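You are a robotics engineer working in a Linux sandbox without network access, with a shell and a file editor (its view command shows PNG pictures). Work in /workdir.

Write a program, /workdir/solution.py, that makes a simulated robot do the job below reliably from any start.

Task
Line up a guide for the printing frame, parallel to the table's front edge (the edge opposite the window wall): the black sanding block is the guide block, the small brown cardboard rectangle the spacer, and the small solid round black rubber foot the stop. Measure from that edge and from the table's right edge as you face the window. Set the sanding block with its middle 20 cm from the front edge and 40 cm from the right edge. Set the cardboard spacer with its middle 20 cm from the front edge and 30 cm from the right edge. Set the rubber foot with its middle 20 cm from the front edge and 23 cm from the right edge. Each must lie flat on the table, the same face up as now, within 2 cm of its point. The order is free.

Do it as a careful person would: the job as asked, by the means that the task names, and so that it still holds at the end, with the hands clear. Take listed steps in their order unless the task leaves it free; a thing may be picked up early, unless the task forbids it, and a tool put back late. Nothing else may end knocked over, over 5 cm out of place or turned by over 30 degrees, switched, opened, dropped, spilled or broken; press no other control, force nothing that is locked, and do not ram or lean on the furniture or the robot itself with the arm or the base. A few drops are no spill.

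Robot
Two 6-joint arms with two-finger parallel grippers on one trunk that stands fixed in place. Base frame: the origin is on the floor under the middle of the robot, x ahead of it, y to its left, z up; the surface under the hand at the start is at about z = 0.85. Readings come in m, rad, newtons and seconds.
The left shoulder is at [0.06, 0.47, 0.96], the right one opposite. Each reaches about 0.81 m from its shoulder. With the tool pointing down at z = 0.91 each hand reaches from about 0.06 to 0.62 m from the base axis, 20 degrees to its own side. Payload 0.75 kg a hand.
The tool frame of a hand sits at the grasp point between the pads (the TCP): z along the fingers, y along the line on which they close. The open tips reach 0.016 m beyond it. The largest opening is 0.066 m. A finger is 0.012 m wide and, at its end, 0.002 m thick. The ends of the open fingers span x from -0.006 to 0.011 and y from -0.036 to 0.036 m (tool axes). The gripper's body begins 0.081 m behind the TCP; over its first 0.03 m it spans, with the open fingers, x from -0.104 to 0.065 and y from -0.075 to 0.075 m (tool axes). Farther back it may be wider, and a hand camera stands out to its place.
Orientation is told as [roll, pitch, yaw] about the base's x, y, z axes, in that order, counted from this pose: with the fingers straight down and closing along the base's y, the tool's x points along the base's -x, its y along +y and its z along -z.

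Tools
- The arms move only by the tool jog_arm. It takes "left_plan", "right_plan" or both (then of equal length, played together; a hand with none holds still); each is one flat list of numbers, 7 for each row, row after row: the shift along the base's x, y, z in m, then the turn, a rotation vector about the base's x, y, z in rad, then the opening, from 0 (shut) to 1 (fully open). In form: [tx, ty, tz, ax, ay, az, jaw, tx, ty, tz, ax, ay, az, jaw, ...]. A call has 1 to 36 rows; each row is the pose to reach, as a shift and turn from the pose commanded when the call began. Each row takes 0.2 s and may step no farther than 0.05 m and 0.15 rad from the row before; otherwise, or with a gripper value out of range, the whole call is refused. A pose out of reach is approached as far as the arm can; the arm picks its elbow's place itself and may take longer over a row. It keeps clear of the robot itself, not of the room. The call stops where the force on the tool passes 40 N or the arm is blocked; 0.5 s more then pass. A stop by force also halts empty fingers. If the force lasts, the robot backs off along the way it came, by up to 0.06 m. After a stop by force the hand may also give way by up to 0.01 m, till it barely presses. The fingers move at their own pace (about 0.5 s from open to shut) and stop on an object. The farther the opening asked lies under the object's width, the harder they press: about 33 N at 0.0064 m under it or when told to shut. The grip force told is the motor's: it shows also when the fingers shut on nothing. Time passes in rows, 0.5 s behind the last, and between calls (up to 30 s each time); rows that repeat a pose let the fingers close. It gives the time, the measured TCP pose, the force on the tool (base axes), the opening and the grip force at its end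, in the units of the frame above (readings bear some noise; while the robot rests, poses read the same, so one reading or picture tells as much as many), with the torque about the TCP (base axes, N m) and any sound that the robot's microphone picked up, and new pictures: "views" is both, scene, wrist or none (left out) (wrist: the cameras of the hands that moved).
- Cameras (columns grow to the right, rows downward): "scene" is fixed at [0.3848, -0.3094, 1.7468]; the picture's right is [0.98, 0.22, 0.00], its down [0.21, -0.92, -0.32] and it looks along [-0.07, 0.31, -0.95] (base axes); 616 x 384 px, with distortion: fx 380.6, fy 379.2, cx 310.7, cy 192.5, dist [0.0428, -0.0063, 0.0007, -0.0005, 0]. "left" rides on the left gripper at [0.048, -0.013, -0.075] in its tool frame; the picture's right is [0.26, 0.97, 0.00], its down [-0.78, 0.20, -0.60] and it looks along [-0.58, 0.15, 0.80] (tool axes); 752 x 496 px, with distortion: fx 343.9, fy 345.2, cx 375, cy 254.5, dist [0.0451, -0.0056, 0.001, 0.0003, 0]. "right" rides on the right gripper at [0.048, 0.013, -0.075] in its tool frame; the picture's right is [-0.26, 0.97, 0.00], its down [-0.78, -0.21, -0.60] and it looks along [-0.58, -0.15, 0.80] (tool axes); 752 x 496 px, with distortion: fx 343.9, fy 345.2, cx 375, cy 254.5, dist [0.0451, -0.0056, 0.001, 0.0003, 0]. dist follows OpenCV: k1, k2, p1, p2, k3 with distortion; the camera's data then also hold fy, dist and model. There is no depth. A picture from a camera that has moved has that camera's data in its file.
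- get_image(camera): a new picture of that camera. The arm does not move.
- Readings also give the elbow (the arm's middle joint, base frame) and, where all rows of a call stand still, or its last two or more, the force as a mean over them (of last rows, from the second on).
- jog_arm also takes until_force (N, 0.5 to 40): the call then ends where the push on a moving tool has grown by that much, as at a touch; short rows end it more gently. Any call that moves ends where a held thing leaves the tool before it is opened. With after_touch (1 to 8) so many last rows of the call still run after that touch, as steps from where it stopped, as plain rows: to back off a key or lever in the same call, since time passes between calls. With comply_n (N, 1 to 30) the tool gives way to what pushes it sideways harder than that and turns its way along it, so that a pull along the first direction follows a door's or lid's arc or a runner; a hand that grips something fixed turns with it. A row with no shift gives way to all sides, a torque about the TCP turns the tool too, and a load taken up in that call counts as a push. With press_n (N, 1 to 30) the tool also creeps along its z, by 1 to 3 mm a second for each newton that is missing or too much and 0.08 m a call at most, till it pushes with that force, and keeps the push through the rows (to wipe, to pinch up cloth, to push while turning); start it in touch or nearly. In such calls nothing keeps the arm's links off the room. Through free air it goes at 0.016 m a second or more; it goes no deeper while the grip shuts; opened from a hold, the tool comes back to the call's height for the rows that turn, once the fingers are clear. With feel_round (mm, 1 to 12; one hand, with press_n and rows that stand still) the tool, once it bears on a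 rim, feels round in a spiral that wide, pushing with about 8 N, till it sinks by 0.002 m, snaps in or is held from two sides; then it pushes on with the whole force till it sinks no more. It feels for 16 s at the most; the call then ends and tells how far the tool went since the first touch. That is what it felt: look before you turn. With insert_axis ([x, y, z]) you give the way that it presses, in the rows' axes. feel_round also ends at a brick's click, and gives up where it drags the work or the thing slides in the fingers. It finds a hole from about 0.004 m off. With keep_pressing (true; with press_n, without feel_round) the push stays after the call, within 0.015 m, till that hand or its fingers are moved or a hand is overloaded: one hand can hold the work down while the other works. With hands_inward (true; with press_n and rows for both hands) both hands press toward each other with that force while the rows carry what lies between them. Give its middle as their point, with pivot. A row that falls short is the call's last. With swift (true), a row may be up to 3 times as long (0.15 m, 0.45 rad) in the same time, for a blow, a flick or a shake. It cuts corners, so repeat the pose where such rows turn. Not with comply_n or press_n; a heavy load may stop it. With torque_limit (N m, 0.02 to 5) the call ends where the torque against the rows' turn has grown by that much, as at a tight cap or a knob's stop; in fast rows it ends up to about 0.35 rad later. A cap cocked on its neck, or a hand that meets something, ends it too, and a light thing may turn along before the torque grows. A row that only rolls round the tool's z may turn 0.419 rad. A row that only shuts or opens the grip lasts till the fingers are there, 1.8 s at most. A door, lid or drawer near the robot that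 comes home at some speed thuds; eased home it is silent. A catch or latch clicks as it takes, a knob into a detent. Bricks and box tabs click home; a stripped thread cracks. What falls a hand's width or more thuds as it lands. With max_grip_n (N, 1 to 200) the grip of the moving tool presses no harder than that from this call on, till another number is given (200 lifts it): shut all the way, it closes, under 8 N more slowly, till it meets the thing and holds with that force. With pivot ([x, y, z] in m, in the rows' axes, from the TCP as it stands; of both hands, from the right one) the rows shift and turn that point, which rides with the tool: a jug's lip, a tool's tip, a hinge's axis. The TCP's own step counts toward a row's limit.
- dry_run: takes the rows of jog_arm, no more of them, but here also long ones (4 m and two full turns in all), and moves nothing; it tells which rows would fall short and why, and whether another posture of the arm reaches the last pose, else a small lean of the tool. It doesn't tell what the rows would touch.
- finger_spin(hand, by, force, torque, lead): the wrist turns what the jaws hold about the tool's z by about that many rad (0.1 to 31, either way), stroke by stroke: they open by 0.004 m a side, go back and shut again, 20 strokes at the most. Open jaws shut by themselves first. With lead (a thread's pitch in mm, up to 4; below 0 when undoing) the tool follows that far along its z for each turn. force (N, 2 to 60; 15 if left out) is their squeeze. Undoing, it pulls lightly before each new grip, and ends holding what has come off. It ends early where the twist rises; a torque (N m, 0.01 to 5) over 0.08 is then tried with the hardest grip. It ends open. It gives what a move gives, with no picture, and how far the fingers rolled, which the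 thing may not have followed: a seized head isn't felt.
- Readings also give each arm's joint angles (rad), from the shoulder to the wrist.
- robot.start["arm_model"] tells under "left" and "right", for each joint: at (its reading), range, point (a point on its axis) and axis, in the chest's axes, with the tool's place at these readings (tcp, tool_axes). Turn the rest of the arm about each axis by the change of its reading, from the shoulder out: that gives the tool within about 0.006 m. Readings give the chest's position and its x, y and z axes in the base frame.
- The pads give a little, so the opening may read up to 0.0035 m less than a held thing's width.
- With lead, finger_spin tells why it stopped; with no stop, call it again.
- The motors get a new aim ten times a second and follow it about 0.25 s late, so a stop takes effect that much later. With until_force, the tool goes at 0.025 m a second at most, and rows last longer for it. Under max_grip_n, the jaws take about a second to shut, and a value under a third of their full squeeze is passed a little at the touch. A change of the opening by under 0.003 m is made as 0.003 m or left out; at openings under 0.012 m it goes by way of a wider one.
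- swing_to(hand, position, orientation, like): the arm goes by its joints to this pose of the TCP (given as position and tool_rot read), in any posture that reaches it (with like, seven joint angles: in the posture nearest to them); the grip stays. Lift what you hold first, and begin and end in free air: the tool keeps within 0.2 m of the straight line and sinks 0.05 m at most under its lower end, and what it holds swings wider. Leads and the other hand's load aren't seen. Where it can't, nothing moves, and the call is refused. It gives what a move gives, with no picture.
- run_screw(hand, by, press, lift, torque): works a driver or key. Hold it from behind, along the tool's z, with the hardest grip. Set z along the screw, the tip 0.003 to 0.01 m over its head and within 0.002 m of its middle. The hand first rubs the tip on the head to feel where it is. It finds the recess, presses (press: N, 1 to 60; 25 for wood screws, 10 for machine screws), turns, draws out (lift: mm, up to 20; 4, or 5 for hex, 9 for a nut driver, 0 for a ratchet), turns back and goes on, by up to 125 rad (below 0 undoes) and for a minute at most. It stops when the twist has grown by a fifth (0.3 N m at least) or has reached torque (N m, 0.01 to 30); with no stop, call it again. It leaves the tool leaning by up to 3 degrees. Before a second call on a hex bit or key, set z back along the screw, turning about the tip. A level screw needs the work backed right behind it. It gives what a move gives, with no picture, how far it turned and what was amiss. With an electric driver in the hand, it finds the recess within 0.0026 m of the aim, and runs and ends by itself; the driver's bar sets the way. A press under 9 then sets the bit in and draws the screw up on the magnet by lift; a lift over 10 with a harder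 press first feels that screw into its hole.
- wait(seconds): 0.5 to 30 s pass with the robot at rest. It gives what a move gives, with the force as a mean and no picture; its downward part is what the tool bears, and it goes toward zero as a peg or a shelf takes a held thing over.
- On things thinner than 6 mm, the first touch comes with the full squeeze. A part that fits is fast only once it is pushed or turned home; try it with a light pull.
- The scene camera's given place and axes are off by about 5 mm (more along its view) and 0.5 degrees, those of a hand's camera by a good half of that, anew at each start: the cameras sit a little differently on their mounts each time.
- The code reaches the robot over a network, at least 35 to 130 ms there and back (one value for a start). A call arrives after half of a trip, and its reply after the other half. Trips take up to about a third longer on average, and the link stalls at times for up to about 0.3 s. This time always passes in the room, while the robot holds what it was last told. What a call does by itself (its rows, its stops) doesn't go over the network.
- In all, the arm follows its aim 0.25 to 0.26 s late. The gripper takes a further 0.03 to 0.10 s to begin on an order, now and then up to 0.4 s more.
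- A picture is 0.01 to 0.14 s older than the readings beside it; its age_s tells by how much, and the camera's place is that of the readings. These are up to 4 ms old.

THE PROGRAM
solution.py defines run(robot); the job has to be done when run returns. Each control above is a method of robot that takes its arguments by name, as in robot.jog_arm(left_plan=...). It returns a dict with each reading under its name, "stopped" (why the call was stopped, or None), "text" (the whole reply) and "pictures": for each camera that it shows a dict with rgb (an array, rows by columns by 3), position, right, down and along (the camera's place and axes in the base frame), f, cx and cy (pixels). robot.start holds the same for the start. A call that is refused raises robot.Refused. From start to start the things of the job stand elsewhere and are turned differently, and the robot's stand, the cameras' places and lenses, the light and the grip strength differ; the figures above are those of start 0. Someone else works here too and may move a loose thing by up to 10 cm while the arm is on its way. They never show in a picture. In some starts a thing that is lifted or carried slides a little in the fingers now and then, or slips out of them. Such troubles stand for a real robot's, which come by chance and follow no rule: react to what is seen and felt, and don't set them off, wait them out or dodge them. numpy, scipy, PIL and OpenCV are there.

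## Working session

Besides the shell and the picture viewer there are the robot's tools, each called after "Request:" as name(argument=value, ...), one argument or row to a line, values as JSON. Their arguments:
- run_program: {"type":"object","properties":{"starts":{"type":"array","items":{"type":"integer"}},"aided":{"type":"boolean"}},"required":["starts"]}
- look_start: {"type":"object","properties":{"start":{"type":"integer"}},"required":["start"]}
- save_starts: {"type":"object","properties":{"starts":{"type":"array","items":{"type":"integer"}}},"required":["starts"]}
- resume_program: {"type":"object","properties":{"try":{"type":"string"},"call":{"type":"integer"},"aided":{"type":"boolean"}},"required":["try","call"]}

Start 0 reads:
time_s: 0.0
left_position: [0.2876, 0.0408, 1.0391]
left_tool_rot: [0.012, 0.007, 0.0]
left_ft_force: [0.5, 1.1, 0.7]
left_ft_torque: [-0.01, -0.04, -0.03]
left_finger_gap: 0.0661
left_grasp_force: 0.1
left_joint angles: [1.084, 0.482, 0.0, 0.955, 0.002, 1.721, 1.082]
left_elbow: [0.15, 0.301, 1.1979]
right_position: [0.3583, -0.2155, 1.0415]
right_tool_rot: [-0.007, 0.009, 0.001]
right_ft_force: [0.6, 0.4, 0.8]
right_ft_torque: [-0.05, 0.04, 0.0]
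right_finger_gap: 0.0661
right_grasp_force: 0.1
right_joint angles: [0.707, 0.117, 0.0, 1.485, 0.002, 1.55, 0.703]
right_elbow: [0.132, -0.4092, 1.2509]
chest position: [0.0001, 0.0001, 0.9599]
chest axes: [[1.0, -0.0002, 0.0], [0.0002, 1.0, 0.0], [0.0, 0.0, 1.0]]
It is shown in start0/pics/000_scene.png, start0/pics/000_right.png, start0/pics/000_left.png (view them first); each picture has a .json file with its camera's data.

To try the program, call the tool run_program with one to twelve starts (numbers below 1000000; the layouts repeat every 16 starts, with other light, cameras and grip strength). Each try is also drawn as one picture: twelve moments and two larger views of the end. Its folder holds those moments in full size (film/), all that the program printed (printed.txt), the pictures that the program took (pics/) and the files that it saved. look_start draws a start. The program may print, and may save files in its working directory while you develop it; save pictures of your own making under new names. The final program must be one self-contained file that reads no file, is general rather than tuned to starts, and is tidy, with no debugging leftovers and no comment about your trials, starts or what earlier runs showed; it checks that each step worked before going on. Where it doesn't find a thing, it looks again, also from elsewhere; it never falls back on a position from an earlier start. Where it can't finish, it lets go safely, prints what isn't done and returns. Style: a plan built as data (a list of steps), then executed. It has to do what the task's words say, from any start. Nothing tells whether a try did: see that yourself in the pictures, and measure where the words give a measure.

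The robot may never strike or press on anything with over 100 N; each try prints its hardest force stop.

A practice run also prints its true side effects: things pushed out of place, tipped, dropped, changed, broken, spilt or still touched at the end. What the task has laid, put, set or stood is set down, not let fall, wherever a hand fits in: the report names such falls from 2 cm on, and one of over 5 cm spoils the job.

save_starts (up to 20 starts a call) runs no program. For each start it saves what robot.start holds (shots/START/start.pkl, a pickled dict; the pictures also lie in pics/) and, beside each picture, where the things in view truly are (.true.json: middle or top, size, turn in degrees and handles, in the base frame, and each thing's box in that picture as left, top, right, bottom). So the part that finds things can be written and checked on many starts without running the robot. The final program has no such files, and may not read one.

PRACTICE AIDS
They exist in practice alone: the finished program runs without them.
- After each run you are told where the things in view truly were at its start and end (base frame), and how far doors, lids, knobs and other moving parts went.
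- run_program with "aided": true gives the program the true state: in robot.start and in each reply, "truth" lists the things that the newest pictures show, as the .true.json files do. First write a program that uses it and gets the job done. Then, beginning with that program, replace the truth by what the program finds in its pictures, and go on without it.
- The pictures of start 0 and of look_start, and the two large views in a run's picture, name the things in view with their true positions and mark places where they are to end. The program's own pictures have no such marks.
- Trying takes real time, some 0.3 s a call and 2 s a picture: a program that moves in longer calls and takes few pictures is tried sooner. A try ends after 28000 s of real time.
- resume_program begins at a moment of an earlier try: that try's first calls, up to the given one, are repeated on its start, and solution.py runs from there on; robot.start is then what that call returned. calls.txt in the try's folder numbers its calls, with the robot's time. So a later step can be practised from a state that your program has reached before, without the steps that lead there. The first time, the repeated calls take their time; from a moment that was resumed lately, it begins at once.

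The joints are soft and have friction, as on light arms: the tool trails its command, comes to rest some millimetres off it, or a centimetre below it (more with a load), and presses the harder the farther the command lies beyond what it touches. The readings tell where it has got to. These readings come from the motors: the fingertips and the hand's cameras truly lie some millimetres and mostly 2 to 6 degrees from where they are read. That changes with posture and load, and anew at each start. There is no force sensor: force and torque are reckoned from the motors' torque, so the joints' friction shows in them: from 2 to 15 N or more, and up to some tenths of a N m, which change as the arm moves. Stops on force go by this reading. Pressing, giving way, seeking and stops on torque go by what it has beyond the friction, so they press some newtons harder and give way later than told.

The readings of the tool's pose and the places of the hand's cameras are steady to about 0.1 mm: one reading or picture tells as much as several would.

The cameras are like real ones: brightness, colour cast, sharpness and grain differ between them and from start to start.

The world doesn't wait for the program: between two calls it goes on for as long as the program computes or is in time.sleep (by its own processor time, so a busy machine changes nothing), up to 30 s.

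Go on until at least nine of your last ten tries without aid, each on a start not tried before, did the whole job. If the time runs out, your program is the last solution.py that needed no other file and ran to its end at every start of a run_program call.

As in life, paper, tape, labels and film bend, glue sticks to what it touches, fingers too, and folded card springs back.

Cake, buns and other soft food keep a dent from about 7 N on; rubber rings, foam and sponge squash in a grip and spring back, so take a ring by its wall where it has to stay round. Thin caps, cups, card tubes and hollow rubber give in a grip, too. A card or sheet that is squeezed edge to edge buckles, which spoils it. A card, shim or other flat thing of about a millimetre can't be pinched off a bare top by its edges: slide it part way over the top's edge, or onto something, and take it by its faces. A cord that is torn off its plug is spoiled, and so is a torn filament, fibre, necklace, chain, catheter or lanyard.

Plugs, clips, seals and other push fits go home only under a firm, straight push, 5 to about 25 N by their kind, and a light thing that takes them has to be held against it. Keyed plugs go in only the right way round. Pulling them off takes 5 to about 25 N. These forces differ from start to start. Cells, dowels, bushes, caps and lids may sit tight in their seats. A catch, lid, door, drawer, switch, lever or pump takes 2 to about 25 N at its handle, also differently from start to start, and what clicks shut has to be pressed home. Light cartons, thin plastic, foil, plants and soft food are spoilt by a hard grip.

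```bash
cd /workdir; ls -laR . | head -50; cat start0/pics/*.json; nproc; free -g; python3 -V; pip list 2>/dev/null | head -80
```

```text
.:
total 16
drwxr-xr-x  4 agent agent 4096 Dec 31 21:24 .
drwxr-xr-x 22 root  root  4096 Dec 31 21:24 ..
drwxr-xr-x  2 agent agent 4096 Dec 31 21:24 pics
drwxr-xr-x  3 agent agent 4096 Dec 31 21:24 start0

./pics:
total 8
drwxr-xr-x 2 agent agent 4096 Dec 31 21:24 .
drwxr-xr-x 4 agent agent 4096 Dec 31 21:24 ..

./start0:
total 12
drwxr-xr-x 3 agent agent 4096 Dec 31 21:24 .
drwxr-xr-x 4 agent agent 4096 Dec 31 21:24 ..
drwxr-xr-x 2 agent agent 4096 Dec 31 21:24 pics

./start0/pics:
total 1328
drwxr-xr-x 2 agent agent   4096 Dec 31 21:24 .
drwxr-xr-x 3 agent agent   4096 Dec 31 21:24 ..
-rw-r--r-- 1 agent agent    275 Jan  1  1970 000_left.json
-rw-r--r-- 1 agent agent 530451 Jan  1  1970 000_left.png
-rw-r--r-- 1 agent agent    275 Jan  1  1970 000_right.json
-rw-r--r-- 1 agent agent 429748 Jan  1  1970 000_right.png
-rw-r--r-- 1 agent agent    276 Jan  1  1970 000_scene.json
-rw-r--r-- 1 agent agent 376078 Jan  1  1970 000_scene.png
{"position": [0.2385, 0.0272, 1.1149], "right": [-0.2573, 0.9662, 0.0158], "down": [0.7799, 0.1979, 0.5938], "along": [0.5706, 0.1651, -0.8044], "f": 343.9, "cx": 375.0, "cy": 254.5, "fy": 345.2, "dist": [0.0451, -0.0056, 0.001, 0.0003, 0], "model": "radial", "age_s": 0.095}{"position": [0.3119, -0.2029, 1.1152], "right": [0.2532, 0.9674, -0.0073], "down": [0.7812, -0.2, 0.5914], "along": [0.5707, -0.1554, -0.8064], "f": 343.9, "cx": 375.0, "cy": 254.5, "fy": 345.2, "dist": [0.0451, -0.0056, 0.001, 0.0003, 0], "model": "radial", "age_s": 0.105}{"position": [0.3848, -0.3094, 1.7468], "right": [0.9751, 0.2218, 0.0], "down": [0.2103, -0.9245, -0.318], "along": [-0.0705, 0.3101, -0.9481], "f": 380.6, "cx":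 310.7, "cy": 192.5, "fy": 379.2, "dist": [0.0428, -0.0063, 0.0007, -0.0005, 0], "model": "radial", "age_s": 0.105}2
               total        used        free      shared  buff/cache   available
Mem:               3           0           3           0           0           3
Swap:              0           0           0
Python 3.13.15
```

View /workdir/start0/pics/000_scene.png

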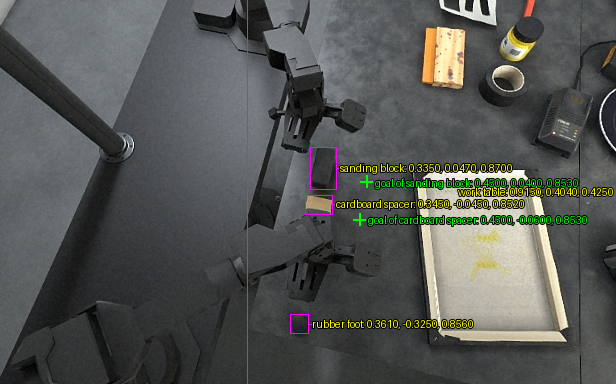

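View /workdir/start0/pics/000_right.png

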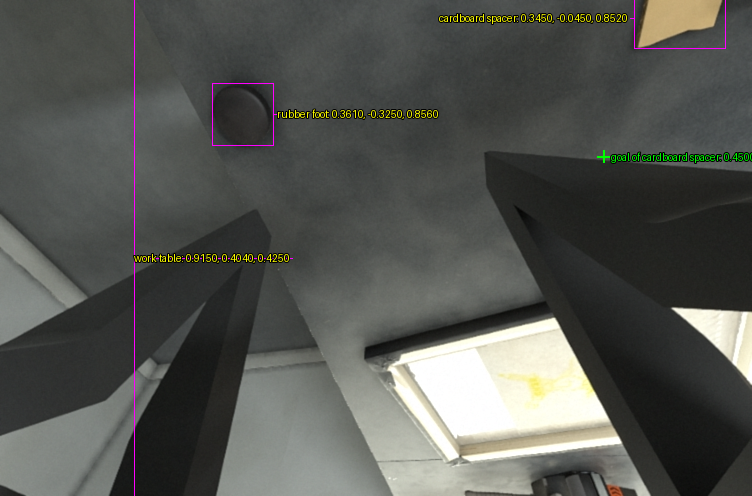

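View /workdir/start0/pics/000_left.png

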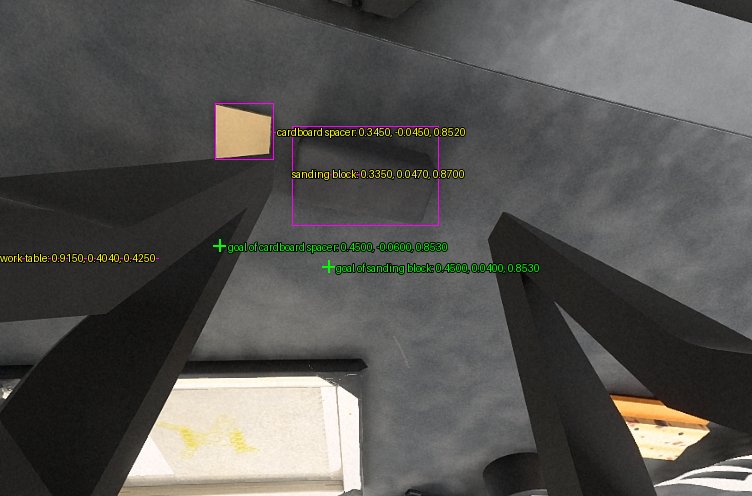

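Request:
save_starts(
  starts=[0,1,2,3,4,5,6,7,8,9,10,11,12,13,14,15],
)

```text
shots/0: start.pkl, pics/000_scene.true.json, pics/000_right.true.json, pics/000_left.true.json
shots/1: start.pkl, pics/000_scene.true.json, pics/000_right.true.json, pics/000_left.true.json
shots/2: start.pkl, pics/000_scene.true.json, pics/000_right.true.json, pics/000_left.true.json
shots/3: start.pkl, pics/000_scene.true.json, pics/000_right.true.json, pics/000_left.true.json
shots/4: start.pkl, pics/000_scene.true.json, pics/000_right.true.json, pics/000_left.true.json
shots/5: start.pkl, pics/000_scene.true.json, pics/000_right.true.json, pics/000_left.true.json
shots/6: start.pkl, pics/000_scene.true.json, pics/000_right.true.json, pics/000_left.true.json
shots/7: start.pkl, pics/000_scene.true.json, pics/000_right.true.json, pics/000_left.true.json
shots/8: start.pkl, pics/000_scene.true.json, pics/000_right.true.json, pics/000_left.true.json
shots/9: start.pkl, pics/000_scene.true.json, pics/000_right.true.json, pics/000_left.true.json
shots/10: start.pkl, pics/000_scene.true.json, pics/000_right.true.json, pics/000_left.true.json
shots/11: start.pkl, pics/000_scene.true.json, pics/000_right.true.json, pics/000_left.true.json
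shots/12: start.pkl, pics/000_scene.true.json, pics/000_right.true.json, pics/000_left.true.json
shots/13: start.pkl, pics/000_scene.true.json, pics/000_right.true.json, pics/000_left.true.json
shots/14: start.pkl, pics/000_scene.true.json, pics/000_right.true.json, pics/000_left.true.json
shots/15: start.pkl, pics/000_scene.true.json, pics/000_right.true.json, pics/000_left.true.json
```

```bash
cd /workdir; ls -R shots/0; cat shots/0/pics/*.true.json; python3 -c "
import pickle
d=pickle.load(open('shots/0/start.pkl','rb'))
for k,v in d.items():
    if k=='pictures':
        for c,p in v.items(): print(c,{a:(b if a!='rgb' else b.shape) for a,b in p.items()})
    else: print(k,repr(v))
import numpy, scipy, cv2, PIL
print(numpy.__version__, scipy.__version__, cv2.__version__, PIL.__version__)
"
```

```text
shots/0:
pics
start.pkl

shots/0/pics:
000_left.json
000_left.png
000_left.true.json
000_right.json
000_right.png
000_right.true.json
000_scene.json
000_scene.png
000_scene.true.json
{"time_s": 0.0, "things": [{"name": "sanding block", "centre": [0.335, 0.047, 0.87], "size": [0.098, 0.046, 0.04], "yaw": -90.0, "tilt": 0, "foot_top_z": [0.85, 0.89], "box": [292, 126, 438, 225]}, {"name": "work table", "centre": [0.915, 0.404, 0.425], "size": [1.532, 1.33, 0.85], "yaw": -90.0, "tilt": 0, "foot_top_z": [0.0, 0.85], "box": [-25, -10, 776, 521]}, {"name": "cardboard spacer", "centre": [0.345, -0.045, 0.852], "size": [0.038, 0.064, 0.004], "yaw": -90.0, "tilt": 0, "foot_top_z": [0.85, 0.854], "box": [215, 103, 273, 159]}, {"name": "rubber foot", "centre": [0.361, -0.325, 0.856], "size": [0.04, 0.04, 0.012], "yaw": 51.0, "tilt": 0, "foot_top_z": [0.85, 0.862]}]}{"time_s": 0.0, "things": [{"name": "sanding block", "centre": [0.335, 0.047, 0.87], "size": [0.098, 0.046, 0.04],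 "yaw": -90.0, "tilt": 0, "foot_top_z": [0.85, 0.89]}, {"name": "work table", "centre": [0.915, 0.404, 0.425], "size": [1.532, 1.33, 0.85], "yaw": -90.0, "tilt": 0, "foot_top_z": [0.0, 0.85], "box": [134, -10, 776, 521]}, {"name": "cardboard spacer", "centre": [0.345, -0.045, 0.852], "size": [0.038, 0.064, 0.004], "yaw": -90.0, "tilt": 0, "foot_top_z": [0.85, 0.854], "box": [634, -8, 725, 48]}, {"name": "rubber foot", "centre": [0.361, -0.325, 0.856], "size": [0.04, 0.04, 0.012], "yaw": 51.0, "tilt": 0, "foot_top_z": [0.85, 0.862], "box": [212, 83, 273, 145]}]}{"time_s": 0.0, "things": [{"name": "sanding block", "centre": [0.335, 0.047, 0.87], "size": [0.098, 0.046, 0.04], "yaw": -90.0, "tilt": 0, "foot_top_z": [0.85, 0.89], "box": [310, 147, 336, 189]}, {"name": "work table", "centre": [0.915, 0.404, 0.425], "size": [1.532, 1.33, 0.85], "yaw": -90.0, "tilt": 0, "foot_top_z": [0.0, 0.85], "box": [247, -6, 629, 391]}, {"name": "cardboard spacer", "centre": [0.345, -0.045, 0.852], "size": [0.038, 0.064, 0.004], "yaw": -90.0, "tilt": 0, "foot_top_z": [0.85, 0.854], "box": [305, 195, 332, 214]}, {"name": "rubber foot", "centre": [0.361, -0.325, 0.856], "size": [0.04, 0.04, 0.012], "yaw": 51.0, "tilt": 0, "foot_top_z": [0.85, 0.862], "box": [290, 314, 308, 333]}]}stopped None
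text 'time_s: 0.0\nleft_position: [0.2876, 0.0408, 1.0391]\nleft_tool_rot: [0.012, 0.007, 0.0]\nleft_ft_force: [0.5, 1.1, 0.7]\nleft_ft_torque: [-0.01, -0.04, -0.03]\nleft_finger_gap: 0.0661\nleft_grasp_force: 0.1\nleft_joint angles: [1.084, 0.482, 0.0, 0.955, 0.002, 1.721, 1.082]\nleft_elbow: [0.15, 0.301, 1.1979]\nright_position: [0.3583, -0.2155, 1.0415]\nright_tool_rot: [-0.007, 0.009, 0.001]\nright_ft_force: [0.6, 0.4, 0.8]\nright_ft_torque: [-0.05, 0.04, 0.0]\nright_finger_gap: 0.0661\nright_grasp_force: 0.1\nright_joint angles: [0.707, 0.117, 0.0, 1.485, 0.002, 1.55, 0.703]\nright_elbow: [0.132, -0.4092, 1.2509]\nchest position: [0.0001, 0.0001, 0.9599]\nchest axes: [[1.0, -0.0002, 0.0], [0.0002, 1.0, 0.0], [0.0, 0.0, 1.0]]'
time_s 0.0
left_position [0.2876, 0.0408, 1.0391]
left_tool_rot [0.012, 0.007, 0.0]
left_ft_force [0.5, 1.1, 0.7]
left_ft_torque [-0.01, -0.04, -0.03]
left_finger_gap 0.0661
left_grasp_force 0.1
left_joint angles [1.084, 0.482, 0.0, 0.955, 0.002, 1.721, 1.082]
left_elbow [0.15, 0.301, 1.1979]
right_position [0.3583, -0.2155, 1.0415]
right_tool_rot [-0.007, 0.009, 0.001]
right_ft_force [0.6, 0.4, 0.8]
right_ft_torque [-0.05, 0.04, 0.0]
right_finger_gap 0.0661
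right_grasp_force 0.1
right_joint angles [0.707, 0.117, 0.0, 1.485, 0.002, 1.55, 0.703]
right_elbow [0.132, -0.4092, 1.2509]
chest position [0.0001, 0.0001, 0.9599]
chest axes [[1.0, -0.0002, 0.0], [0.0002, 1.0, 0.0], [0.0, 0.0, 1.0]]
scene {'position': array([ 0.3848, -0.3094,  1.7468]), 'right': array([0.9751, 0.2218, 0.    ]), 'down': array([ 0.2103, -0.9245, -0.318 ]), 'along': array([-0.0705,  0.3101, -0.9481]), 'f': 380.6, 'cx': 310.7, 'cy': 192.5, 'fy': 379.2, 'dist': array([ 0.0428, -0.0063,  0.0007, -0.0005,  0.    ]), 'model': 'radial', 'age_s': 0.105, 'rgb': (384, 616, 3)}
right {'position': array([ 0.3119, -0.2029,  1.1152]), 'right': array([ 0.2532,  0.9674, -0.0073]), 'down': array([ 0.7812, -0.2   ,  0.5914]), 'along': array([ 0.5707, -0.1554, -0.8064]), 'f': 343.9, 'cx': 375.0, 'cy': 254.5, 'fy': 345.2, 'dist': array([ 0.0451, -0.0056,  0.001 ,  0.0003,  0.    ]), 'model': 'radial', 'age_s': 0.105, 'rgb': (496, 752, 3)}
left {'position': array([0.2385, 0.0272, 1.1149]), 'right': array([-0.2573,  0.9662,  0.0158]), 'down': array([0.7799, 0.1979, 0.5938]), 'along': array([ 0.5706,  0.1651, -0.8044]), 'f': 343.9, 'cx': 375.0, 'cy': 254.5, 'fy': 345.2, 'dist': array([ 0.0451, -0.0056,  0.001 ,  0.0003,  0.    ]), 'model': 'radial', 'age_s': 0.095, 'rgb': (496, 752, 3)}
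arm_model {'left': {'at': [1.08333, 0.48084, 0.0, 0.9547, 0.00122, 1.72159, 1.08263], 'range': [[-3.05433, 3.05433], [-1.81514, 1.22173], [0.0, 0.0], [0.03491, 3.10669], [-3.05433, 3.05433], [-1.8326, 2.19911], [-3.05433, 3.05433]], 'point': [[0.06, 0.47, -0.048], [0.06, 0.47, 0.0], [0.06, 0.47, 0.0], [0.1497, 0.3008, 0.2384], [0.2426, 0.1257, 0.2654], [0.289, 0.0381, 0.2789], [0.2881, 0.0395, 0.1742]], 'axis': [[0.0, 0.0, -1.0], [0.8835, 0.4684, 0.0], [0.0, 0.0, 0.0], [0.8835, 0.4684, 0.0], [-0.4642, 0.8754, -0.1349], [0.8836, 0.4683, -0.0012], [0.0083, -0.013, 0.9999]], 'slides': [False, False, False, False, False, False, False], 'tcp': [0.2874, 0.0407, 0.0792], 'tool_axes': [[-1.0, -0.0001, 0.0075], [0.0, 0.9999, 0.013], [-0.0075, 0.013, -0.9999]]}, 'right': {'at': [0.70633, 0.11781, 0.0, 1.4851, 0.00105, 1.5495, 0.70389], 'range': [[-3.05433, 3.05433], [-1.81514, 1.22173], [0.0, 0.0], [0.03491, 3.10669], [-3.05433, 3.05433], [-1.8326, 2.19911], [-3.05433, 3.05433]], 'point': [[0.06, -0.47, -0.0481], [0.06, -0.47, 0.0], [0.06, -0.47, 0.0], [0.1318, -0.4087, 0.2909], [0.2839, -0.279, 0.2845], [0.3599, -0.2141, 0.2813], [0.359, -0.2148, 0.1765]], 'axis': [[0.0, 0.0, 1.0], [-0.649, 0.7608, 0.0], [0.0, 0.0, 0.0], [-0.649, 0.7608, 0.0], [0.7604, 0.6487, -0.0322], [-0.649, 0.7608, 0.001], [-0.009, -0.0063, -0.9999]], 'slides': [False, False, False, False, False, False, False], 'tcp': [0.3582, -0.2154, 0.0815], 'tool_axes': [[-1.0, -0.0016, 0.0082], [-0.0017, 1.0, -0.0063], [-0.0082, -0.0063, -0.9999]]}}
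2.3.5 1.16.1 4.12.0 12.3.0
```

```bash
cd /workdir; mkdir -p dev; cat > dev/show.py <<'E'
import pickle, json, sys, glob, cv2, numpy as np
starts=[int(a) for a in sys.argv[1:]]
for s in starts:
    d=pickle.load(open(f'shots/{s}/start.pkl','rb'))
    T={}
    for f in glob.glob(f'shots/{s}/pics/*.true.json'):
        for t in json.load(open(f))['things']: T[t['name']]=t
    print(s, 'L',d['left_position'],'R',d['right_position'],'cam',d['pictures']['scene']['position'],d['pictures']['scene']['along'], d['pictures']['scene']['f'])
    for n,t in sorted(T.items()): print('    ',n,t['centre'],t['size'],t['yaw'],t['tilt'])
E
python3 dev/show.py $(seq 0 15)
python3 - <<'E'
import cv2, numpy as np
for g in range(4):
    ims=[cv2.imread(f'/workdir/shots/{s}/pics/000_scene.png') for s in range(4*g,4*g+4)]
    ims=[cv2.resize(i,None,fx=1.5,fy=1.5,interpolation=cv2.INTER_CUBIC) for i in ims]
    cv2.imwrite(f'/workdir/dev/sc{g}.png',np.vstack([np.hstack(ims[:2]),np.hstack(ims[2:])]))
E
```

```text
0 L [0.2876, 0.0408, 1.0391] R [0.3583, -0.2155, 1.0415] cam [ 0.3848 -0.3094  1.7468] [-0.0705  0.3101 -0.9481] 380.6
     cardboard spacer [0.345, -0.045, 0.852] [0.038, 0.064, 0.004] -90.0 0
     rubber foot [0.361, -0.325, 0.856] [0.04, 0.04, 0.012] 51.0 0
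     sanding block [0.335, 0.047, 0.87] [0.098, 0.046, 0.04] -90.0 0
     work table [0.915, 0.404, 0.425] [1.532, 1.33, 0.85] -90.0 0
1 L [0.3608, 0.2121, 1.041] R [0.3399, -0.0995, 1.0402] cam [0.0867 0.0101 1.7658] [ 0.1816  0.1426 -0.973 ] 509.3
     cardboard spacer [0.276, 0.099, 0.852] [0.038, 0.064, 0.004] -90.0 0Traceback (most recent call last):
  File "/workdir/dev/show.py", line 9, in <module>
    for n,t in sorted(T.items()): print('    ',n,t['centre'],t['size'],t['yaw'],t['tilt'])
                                                             ~^^^^^^^^
KeyError: 'size'
```

View /workdir/dev/sc0.png

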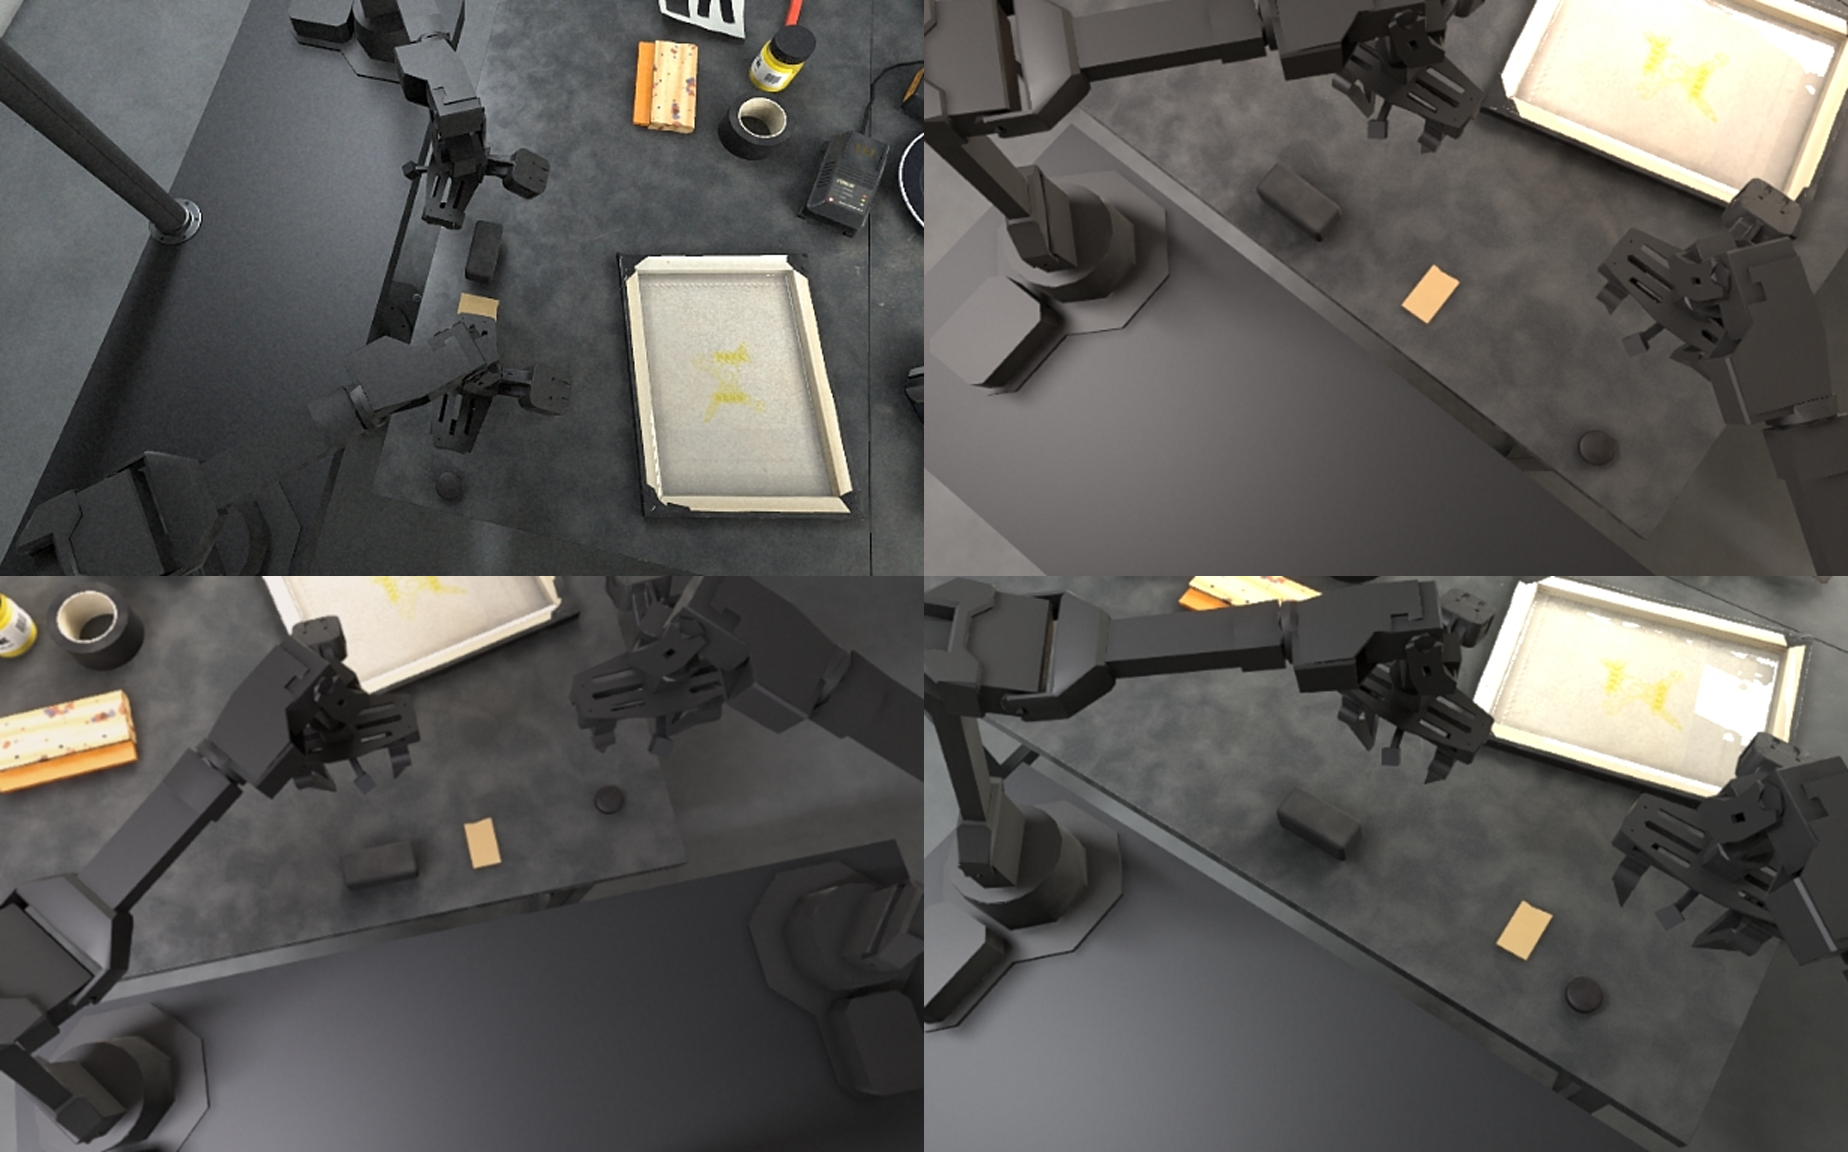

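```bash
cd /workdir; sed -i "s/print('    ',n,t\['centre'\],t\['size'\],t\['yaw'\],t\['tilt'\])/print('    ',n,{k:v for k,v in t.items() if k not in ('name','box','foot_top_z')})/" dev/show.py; python3 dev/show.py $(seq 0 15)
```

```text
0 L [0.2876, 0.0408, 1.0391] R [0.3583, -0.2155, 1.0415] cam [ 0.3848 -0.3094  1.7468] [-0.0705  0.3101 -0.9481] 380.6
     cardboard spacer {'centre': [0.345, -0.045, 0.852], 'size': [0.038, 0.064, 0.004], 'yaw': -90.0, 'tilt': 0}
     rubber foot {'centre': [0.361, -0.325, 0.856], 'size': [0.04, 0.04, 0.012], 'yaw': 51.0, 'tilt': 0}
     sanding block {'centre': [0.335, 0.047, 0.87], 'size': [0.098, 0.046, 0.04], 'yaw': -90.0, 'tilt': 0}
     work table {'centre': [0.915, 0.404, 0.425], 'size': [1.532, 1.33, 0.85], 'yaw': -90.0, 'tilt': 0}
1 L [0.3608, 0.2121, 1.041] R [0.3399, -0.0995, 1.0402] cam [0.0867 0.0101 1.7658] [ 0.1816  0.1426 -0.973 ] 509.3
     cardboard spacer {'centre': [0.276, 0.099, 0.852], 'size': [0.038, 0.064, 0.004], 'yaw': -90.0, 'tilt': 0}
     clear tape strip {'centre': [0.725, -0.073, 0.852], 'corners': [[0.845, -0.068, 0.852], [0.834, -0.021, 0.852], [0.605, -0.077, 0.852], [0.616, -0.124, 0.852]], 'top_z': 0.852, 'own_corners': [[0.605, -0.077, 0.852], [0.616, -0.124, 0.852], [0.845, -0.068, 0.852], [0.834, -0.021, 0.852]], 'lies_open': 1.0}
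     printing screen {'centre': [0.7, 0.027, 0.859], 'size': [0.406, 0.308, 0.018], 'yaw': -77.0, 'tilt': 0}
     rubber foot {'centre': [0.248, -0.159, 0.856], 'size': [0.04, 0.04, 0.012], 'yaw': 60.0, 'tilt': 0}
     sanding block {'centre': [0.266, 0.292, 0.87], 'size': [0.098, 0.046, 0.04], 'yaw': -90.0, 'tilt': 0}
     squeegee {'centre': [0.544, 0.549, 0.861], 'size': [0.18, 0.107, 0.022], 'yaw': -86.0, 'tilt': 0}
     work table {'centre': [0.865, 0.504, 0.425], 'size': [1.532, 1.33, 0.85], 'yaw': -90.0, 'tilt': 0}
2 L [0.343, 0.0894, 1.0399] R [0.2961, -0.1941, 1.1124] cam [0.0528 0.0269 1.7284] [ 0.2234 -0.0444 -0.9737] 437.1
     cardboard spacer {'centre': [0.282, -0.041, 0.852], 'size': [0.038, 0.064, 0.004], 'yaw': -90.0, 'tilt': 0}
     printing screen {'centre': [0.7, -0.023, 0.859], 'size': [0.406, 0.308, 0.018], 'yaw': -77.0, 'tilt': 0}
     rubber foot {'centre': [0.307, -0.226, 0.856], 'size': [0.04, 0.04, 0.012], 'yaw': -123.0, 'tilt': 0}
     sanding block {'centre': [0.275, 0.101, 0.87], 'size': [0.098, 0.046, 0.04], 'yaw': -90.0, 'tilt': 0}
     work table {'centre': [0.865, 0.454, 0.425], 'size': [1.532, 1.33, 0.85], 'yaw': -90.0, 'tilt': 0}
3 L [0.3332, 0.1199, 1.0408] R [0.3114, -0.1693, 1.0752] cam [-0.0322 -0.0915  1.6893] [ 0.3539  0.2324 -0.906 ] 509.3
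     cardboard spacer {'centre': [0.315, -0.06, 0.852], 'size': [0.038, 0.064, 0.004], 'yaw': -90.0, 'tilt': 0}
     printing screen {'centre': [0.7, -0.022, 0.859], 'size': [0.406, 0.308, 0.018], 'yaw': -77.0, 'tilt': 0}
     rubber foot {'centre': [0.282, -0.152, 0.856], 'size': [0.04, 0.04, 0.012], 'yaw': -70.0, 'tilt': 0}
     sanding block {'centre': [0.296, 0.213, 0.87], 'size': [0.098, 0.046, 0.04], 'yaw': -90.0, 'tilt': 0}
     work table {'centre': [0.865, 0.454, 0.425], 'size': [1.532, 1.33, 0.85], 'yaw': -90.0, 'tilt': 0}
4 L [0.3257, 0.1401, 1.0415] R [0.351, -0.2281, 1.0696] cam [ 0.0378 -0.1457  1.7391] [ 0.2251  0.2473 -0.9424] 509.3
     cardboard spacer {'centre': [0.28, -0.062, 0.852], 'size': [0.038, 0.064, 0.004], 'yaw': -90.0, 'tilt': 0}
     clear tape strip {'centre': [0.725, -0.122, 0.852], 'corners': [[0.845, -0.118, 0.852], [0.834, -0.071, 0.852], [0.605, -0.127, 0.852], [0.616, -0.174, 0.852]], 'top_z': 0.852, 'own_corners': [[0.605, -0.127, 0.852], [0.616, -0.174, 0.852], [0.845, -0.118, 0.852], [0.834, -0.071, 0.852]], 'lies_open': 1.0}
     printing screen {'centre': [0.7, -0.022, 0.859], 'size': [0.406, 0.308, 0.018], 'yaw': -77.0, 'tilt': 0}
     rubber foot {'centre': [0.261, -0.238, 0.856], 'size': [0.04, 0.04, 0.012], 'yaw': 16.0, 'tilt': 0}
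     sanding block {'centre': [0.27, 0.137, 0.87], 'size': [0.098, 0.046, 0.04], 'yaw': -90.0, 'tilt': 0}
     work table {'centre': [0.865, 0.454, 0.425], 'size': [1.532, 1.33, 0.85], 'yaw': -90.0, 'tilt': 0}
5 L [0.3314, 0.1263, 1.0408] R [0.3204, -0.1513, 1.0413] cam [-0.1049  0.149   2.0308] [ 0.3182 -0.1368 -0.9381] 509.3
     cardboard spacer {'centre': [0.278, 0.019, 0.852], 'size': [0.038, 0.064, 0.004], 'yaw': -90.0, 'tilt': 0}
     clear tape strip {'centre': [0.725, -0.172, 0.852], 'corners': [[0.845, -0.168, 0.852], [0.834, -0.121, 0.852], [0.605, -0.177, 0.852], [0.616, -0.224, 0.852]], 'top_z': 0.852, 'own_corners': [[0.605, -0.177, 0.852], [0.616, -0.224, 0.852], [0.845, -0.168, 0.852], [0.834, -0.121, 0.852]], 'lies_open': 1.0}
     printing screen {'centre': [0.7, -0.072, 0.859], 'size': [0.406, 0.308, 0.018], 'yaw': -77.0, 'tilt': 0}
     rubber foot {'centre': [0.283, -0.189, 0.856], 'size': [0.04, 0.04, 0.012], 'yaw': 110.0, 'tilt': 0}
     sanding block {'centre': [0.265, 0.112, 0.87], 'size': [0.098, 0.046, 0.04], 'yaw': -90.0, 'tilt': 0}
     squeegee {'centre': [0.544, 0.45, 0.861], 'size': [0.18, 0.107, 0.022], 'yaw': -86.0, 'tilt': 0}
     work table {'centre': [0.865, 0.404, 0.425], 'size': [1.532, 1.33, 0.85], 'yaw': -90.0, 'tilt': 0}
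6 L [0.2764, 0.0888, 1.0957] R [0.311, -0.1687, 1.0721] cam [ 0.0363 -0.1186  1.6789] [ 0.2776  0.2072 -0.9381] 509.3
     cardboard spacer {'centre': [0.29, -0.021, 0.852], 'size': [0.038, 0.064, 0.004], 'yaw': -90.0, 'tilt': 0}
     rubber foot {'centre': [0.268, -0.121, 0.856], 'size': [0.04, 0.04, 0.012], 'yaw': 4.0, 'tilt': 0}
     sanding block {'centre': [0.285, 0.094, 0.87], 'size': [0.098, 0.046, 0.04], 'yaw': -90.0, 'tilt': 0}
     work table {'centre': [0.865, 0.454, 0.425], 'size': [1.532, 1.33, 0.85], 'yaw': -90.0, 'tilt': 0}
7 L [0.3203, 0.1509, 1.0404] R [0.2727, -0.0995, 1.107] cam [0.5536 0.2076 2.0231] [-0.3253 -0.1531 -0.9331] 509.3
     cardboard spacer {'centre': [0.288, -0.082, 0.852], 'size': [0.038, 0.064, 0.004], 'yaw': -90.0, 'tilt': 0}
     rubber foot {'centre': [0.272, -0.144, 0.856], 'size': [0.04, 0.04, 0.012], 'yaw': 69.0, 'tilt': 0}
     sanding block {'centre': [0.306, 0.204, 0.87], 'size': [0.098, 0.046, 0.04], 'yaw': -90.0, 'tilt': 0}
     work table {'centre': [0.865, 0.454, 0.425], 'size': [1.532, 1.33, 0.85], 'yaw': -90.0, 'tilt': 0}
8 L [0.3179, 0.1556, 1.0414] R [0.3229, -0.1455, 1.0411] cam [0.0535 0.0034 1.7341] [ 0.2049  0.0961 -0.9741] 461.9
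     cardboard spacer {'centre': [0.278, -0.069, 0.852], 'size': [0.038, 0.064, 0.004], 'yaw': -90.0, 'tilt': 0}
     clear tape strip {'centre': [0.725, -0.122, 0.852], 'corners': [[0.845, -0.118, 0.852], [0.834, -0.071, 0.852], [0.605, -0.127, 0.852], [0.616, -0.174, 0.852]], 'top_z': 0.852, 'own_corners': [[0.605, -0.127, 0.852], [0.616, -0.174, 0.852], [0.845, -0.118, 0.852], [0.834, -0.071, 0.852]], 'lies_open': 1.0}
     printing screen {'centre': [0.7, -0.022, 0.859], 'size': [0.406, 0.308, 0.018], 'yaw': -77.0, 'tilt': 0}
     rubber foot {'centre': [0.284, -0.15, 0.856], 'size': [0.04, 0.04, 0.012], 'yaw': -86.0, 'tilt': 0}
     sanding block {'centre': [0.261, 0.214, 0.87], 'size': [0.098, 0.046, 0.04], 'yaw': -90.0, 'tilt': 0}
     squeegee {'centre': [0.544, 0.5, 0.861], 'size': [0.18, 0.107, 0.022], 'yaw': -86.0, 'tilt': 0}
     work table {'centre': [0.865, 0.454, 0.425], 'size': [1.532, 1.33, 0.85], 'yaw': -90.0, 'tilt': 0}
9 L [0.2617, 0.1257, 1.0849] R [0.3358, -0.1104, 1.0402] cam [0.1408 0.1014 1.699 ] [ 0.1524 -0.1038 -0.9829] 423.8
     cardboard spacer {'centre': [0.298, -0.003, 0.852], 'size': [0.038, 0.064, 0.004], 'yaw': -90.0, 'tilt': 0}
     clear tape strip {'centre': [0.725, -0.123, 0.852], 'corners': [[0.845, -0.118, 0.852], [0.834, -0.071, 0.852], [0.605, -0.127, 0.852], [0.616, -0.174, 0.852]], 'top_z': 0.852, 'own_corners': [[0.605, -0.127, 0.852], [0.616, -0.174, 0.852], [0.845, -0.118, 0.852], [0.834, -0.071, 0.852]], 'lies_open': 1.0}
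     printing screen {'centre': [0.7, -0.023, 0.859], 'size': [0.406, 0.308, 0.018], 'yaw': -77.0, 'tilt': 0}
     rubber foot {'centre': [0.301, -0.096, 0.856], 'size': [0.04, 0.04, 0.012], 'yaw': 23.0, 'tilt': 0}
     sanding block {'centre': [0.28, 0.092, 0.87], 'size': [0.098, 0.046, 0.04], 'yaw': -90.0, 'tilt': 0}
     work table {'centre': [0.865, 0.454, 0.425], 'size': [1.532, 1.33, 0.85], 'yaw': -90.0, 'tilt': 0}
10 L [0.4266, 0.304, 1.0417] R [0.344, -0.0853, 1.0394] cam [0.2413 0.2167 1.7318] [-0.0315 -0.1477 -0.9885] 430.7
     cardboard spacer {'centre': [0.254, 0.072, 0.852], 'size': [0.038, 0.064, 0.004], 'yaw': -90.0, 'tilt': 0}
     clear tape strip {'centre': [0.725, -0.072, 0.852], 'corners': [[0.845, -0.068, 0.852], [0.834, -0.021, 0.852], [0.605, -0.077, 0.852], [0.616, -0.124, 0.852]], 'top_z': 0.852, 'own_corners': [[0.605, -0.077, 0.852], [0.616, -0.124, 0.852], [0.845, -0.068, 0.852], [0.834, -0.021, 0.852]], 'lies_open': 1.0}
     cloth tape roll {'centre': [0.705, 0.485, 0.874], 'size': [0.112, 0.112, 0.048], 'yaw': -90.0, 'tilt': 0}
     printing screen {'centre': [0.7, 0.028, 0.859], 'size': [0.406, 0.308, 0.018], 'yaw': -77.0, 'tilt': 0}
     rubber foot {'centre': [0.284, -0.003, 0.856], 'size': [0.04, 0.04, 0.012], 'yaw': -102.0, 'tilt': 0}
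     sanding block {'centre': [0.276, 0.312, 0.87], 'size': [0.098, 0.046, 0.04], 'yaw': -90.0, 'tilt': 0}
     squeegee {'centre': [0.544, 0.55, 0.861], 'size': [0.18, 0.107, 0.022], 'yaw': -86.0, 'tilt': 0}
     work table {'centre': [0.865, 0.504, 0.425], 'size': [1.532, 1.33, 0.85], 'yaw': -90.0, 'tilt': 0}
11 L [0.3985, 0.2772, 1.0416] R [0.2855, -0.0499, 1.0396] cam [0.0031 0.2336 1.6753] [ 0.4119 -0.2024 -0.8885] 479.8
     cardboard spacer {'centre': [0.337, 0.099, 0.852], 'size': [0.038, 0.064, 0.004], 'yaw': -90.0, 'tilt': 0}
     cloth tape roll {'centre': [0.755, 0.485, 0.874], 'size': [0.112, 0.112, 0.048], 'yaw': -90.0, 'tilt': 0}
     rubber foot {'centre': [0.326, -0.013, 0.856], 'size': [0.04, 0.04, 0.012], 'yaw': 109.0, 'tilt': 0}
     sanding block {'centre': [0.352, 0.303, 0.87], 'size': [0.098, 0.046, 0.04], 'yaw': -90.0, 'tilt': 0}
     squeegee {'centre': [0.594, 0.549, 0.861], 'size': [0.18, 0.107, 0.022], 'yaw': -86.0, 'tilt': 0}
     work table {'centre': [0.915, 0.504, 0.425], 'size': [1.532, 1.33, 0.85], 'yaw': -90.0, 'tilt': 0}
12 L [0.319, 0.1542, 1.0414] R [0.3323, -0.1228, 1.041] cam [ 0.2144 -0.0727  1.7348] [ 0.0183  0.1372 -0.9904] 509.3
     cardboard spacer {'centre': [0.286, -0.081, 0.852], 'size': [0.038, 0.064, 0.004], 'yaw': -90.0, 'tilt': 0}
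     clear tape strip {'centre': [0.725, -0.072, 0.852], 'corners': [[0.845, -0.068, 0.852], [0.834, -0.021, 0.852], [0.605, -0.077, 0.852], [0.616, -0.124, 0.852]], 'top_z': 0.852, 'own_corners': [[0.605, -0.077, 0.852], [0.616, -0.124, 0.852], [0.845, -0.068, 0.852], [0.834, -0.021, 0.852]], 'lies_open': 1.0}
     printing screen {'centre': [0.7, 0.028, 0.859], 'size': [0.406, 0.308, 0.018], 'yaw': -77.0, 'tilt': 0}
     rubber foot {'centre': [0.315, -0.166, 0.856], 'size': [0.04, 0.04, 0.012], 'yaw': 60.0, 'tilt': 0}
     sanding block {'centre': [0.3, 0.117, 0.87], 'size': [0.098, 0.046, 0.04], 'yaw': -90.0, 'tilt': 0}
     work table {'centre': [0.865, 0.504, 0.425], 'size': [1.532, 1.33, 0.85], 'yaw': -90.0, 'tilt': 0}
13 L [0.35, 0.2295, 1.0418] R [0.2865, -0.0423, 1.0398] cam [-0.0536  0.196   2.0332] [ 0.2791 -0.1234 -0.9523] 509.3
     cardboard spacer {'centre': [0.26, 0.101, 0.852], 'size': [0.038, 0.064, 0.004], 'yaw': -90.0, 'tilt': 0}
     printing screen {'centre': [0.7, 0.028, 0.859], 'size': [0.406, 0.308, 0.018], 'yaw': -77.0, 'tilt': 0}
     rubber foot {'centre': [0.284, -0.022, 0.856], 'size': [0.04, 0.04, 0.012], 'yaw': 69.0, 'tilt': 0}
     sanding block {'centre': [0.264, 0.207, 0.87], 'size': [0.098, 0.046, 0.04], 'yaw': -90.0, 'tilt': 0}
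     squeegee {'centre': [0.544, 0.55, 0.861], 'size': [0.18, 0.107, 0.022], 'yaw': -86.0, 'tilt': 0}
     work table {'centre': [0.865, 0.504, 0.425], 'size': [1.532, 1.33, 0.85], 'yaw': -90.0, 'tilt': 0}
14 L [0.2729, 0.0979, 1.0671] R [0.3482, -0.2326, 1.0802] cam [ 0.0465 -0.1649  1.763 ] [ 0.264   0.2448 -0.9329] 509.3
     cardboard spacer {'centre': [0.294, -0.068, 0.852], 'size': [0.038, 0.064, 0.004], 'yaw': -90.0, 'tilt': 0}
     rubber foot {'centre': [0.333, -0.276, 0.856], 'size': [0.04, 0.04, 0.012], 'yaw': -30.0, 'tilt': 0}
     sanding block {'centre': [0.3, 0.15, 0.87], 'size': [0.098, 0.046, 0.04], 'yaw': -90.0, 'tilt': 0}
     work table {'centre': [0.865, 0.454, 0.425], 'size': [1.532, 1.33, 0.85], 'yaw': -90.0, 'tilt': 0}
15 L [0.3089, 0.1735, 1.0673] R [0.3397, -0.0981, 1.0402] cam [-0.09   -0.1828  2.0103] [ 0.3038  0.2531 -0.9185] 509.3
     cardboard spacer {'centre': [0.284, 0.063, 0.852], 'size': [0.038, 0.064, 0.004], 'yaw': -90.0, 'tilt': 0}
     clear tape strip {'centre': [0.725, -0.123, 0.852], 'corners': [[0.845, -0.118, 0.852], [0.834, -0.071, 0.852], [0.605, -0.127, 0.852], [0.616, -0.174, 0.852]], 'top_z': 0.852, 'own_corners': [[0.605, -0.127, 0.852], [0.616, -0.174, 0.852], [0.845, -0.118, 0.852], [0.834, -0.071, 0.852]], 'lies_open': 1.0}
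     printing screen {'centre': [0.7, -0.023, 0.859], 'size': [0.406, 0.308, 0.018], 'yaw': -77.0, 'tilt': 0}
     rubber foot {'centre': [0.287, -0.042, 0.856], 'size': [0.04, 0.04, 0.012], 'yaw': 79.0, 'tilt': 0}
     sanding block {'centre': [0.3, 0.231, 0.87], 'size': [0.098, 0.046, 0.04], 'yaw': -90.0, 'tilt': 0}
     squeegee {'centre': [0.544, 0.499, 0.861], 'size': [0.18, 0.107, 0.022], 'yaw': -86.0, 'tilt': 0}
     work table {'centre': [0.865, 0.454, 0.425], 'size': [1.532, 1.33, 0.85], 'yaw': -90.0, 'tilt': 0}
```

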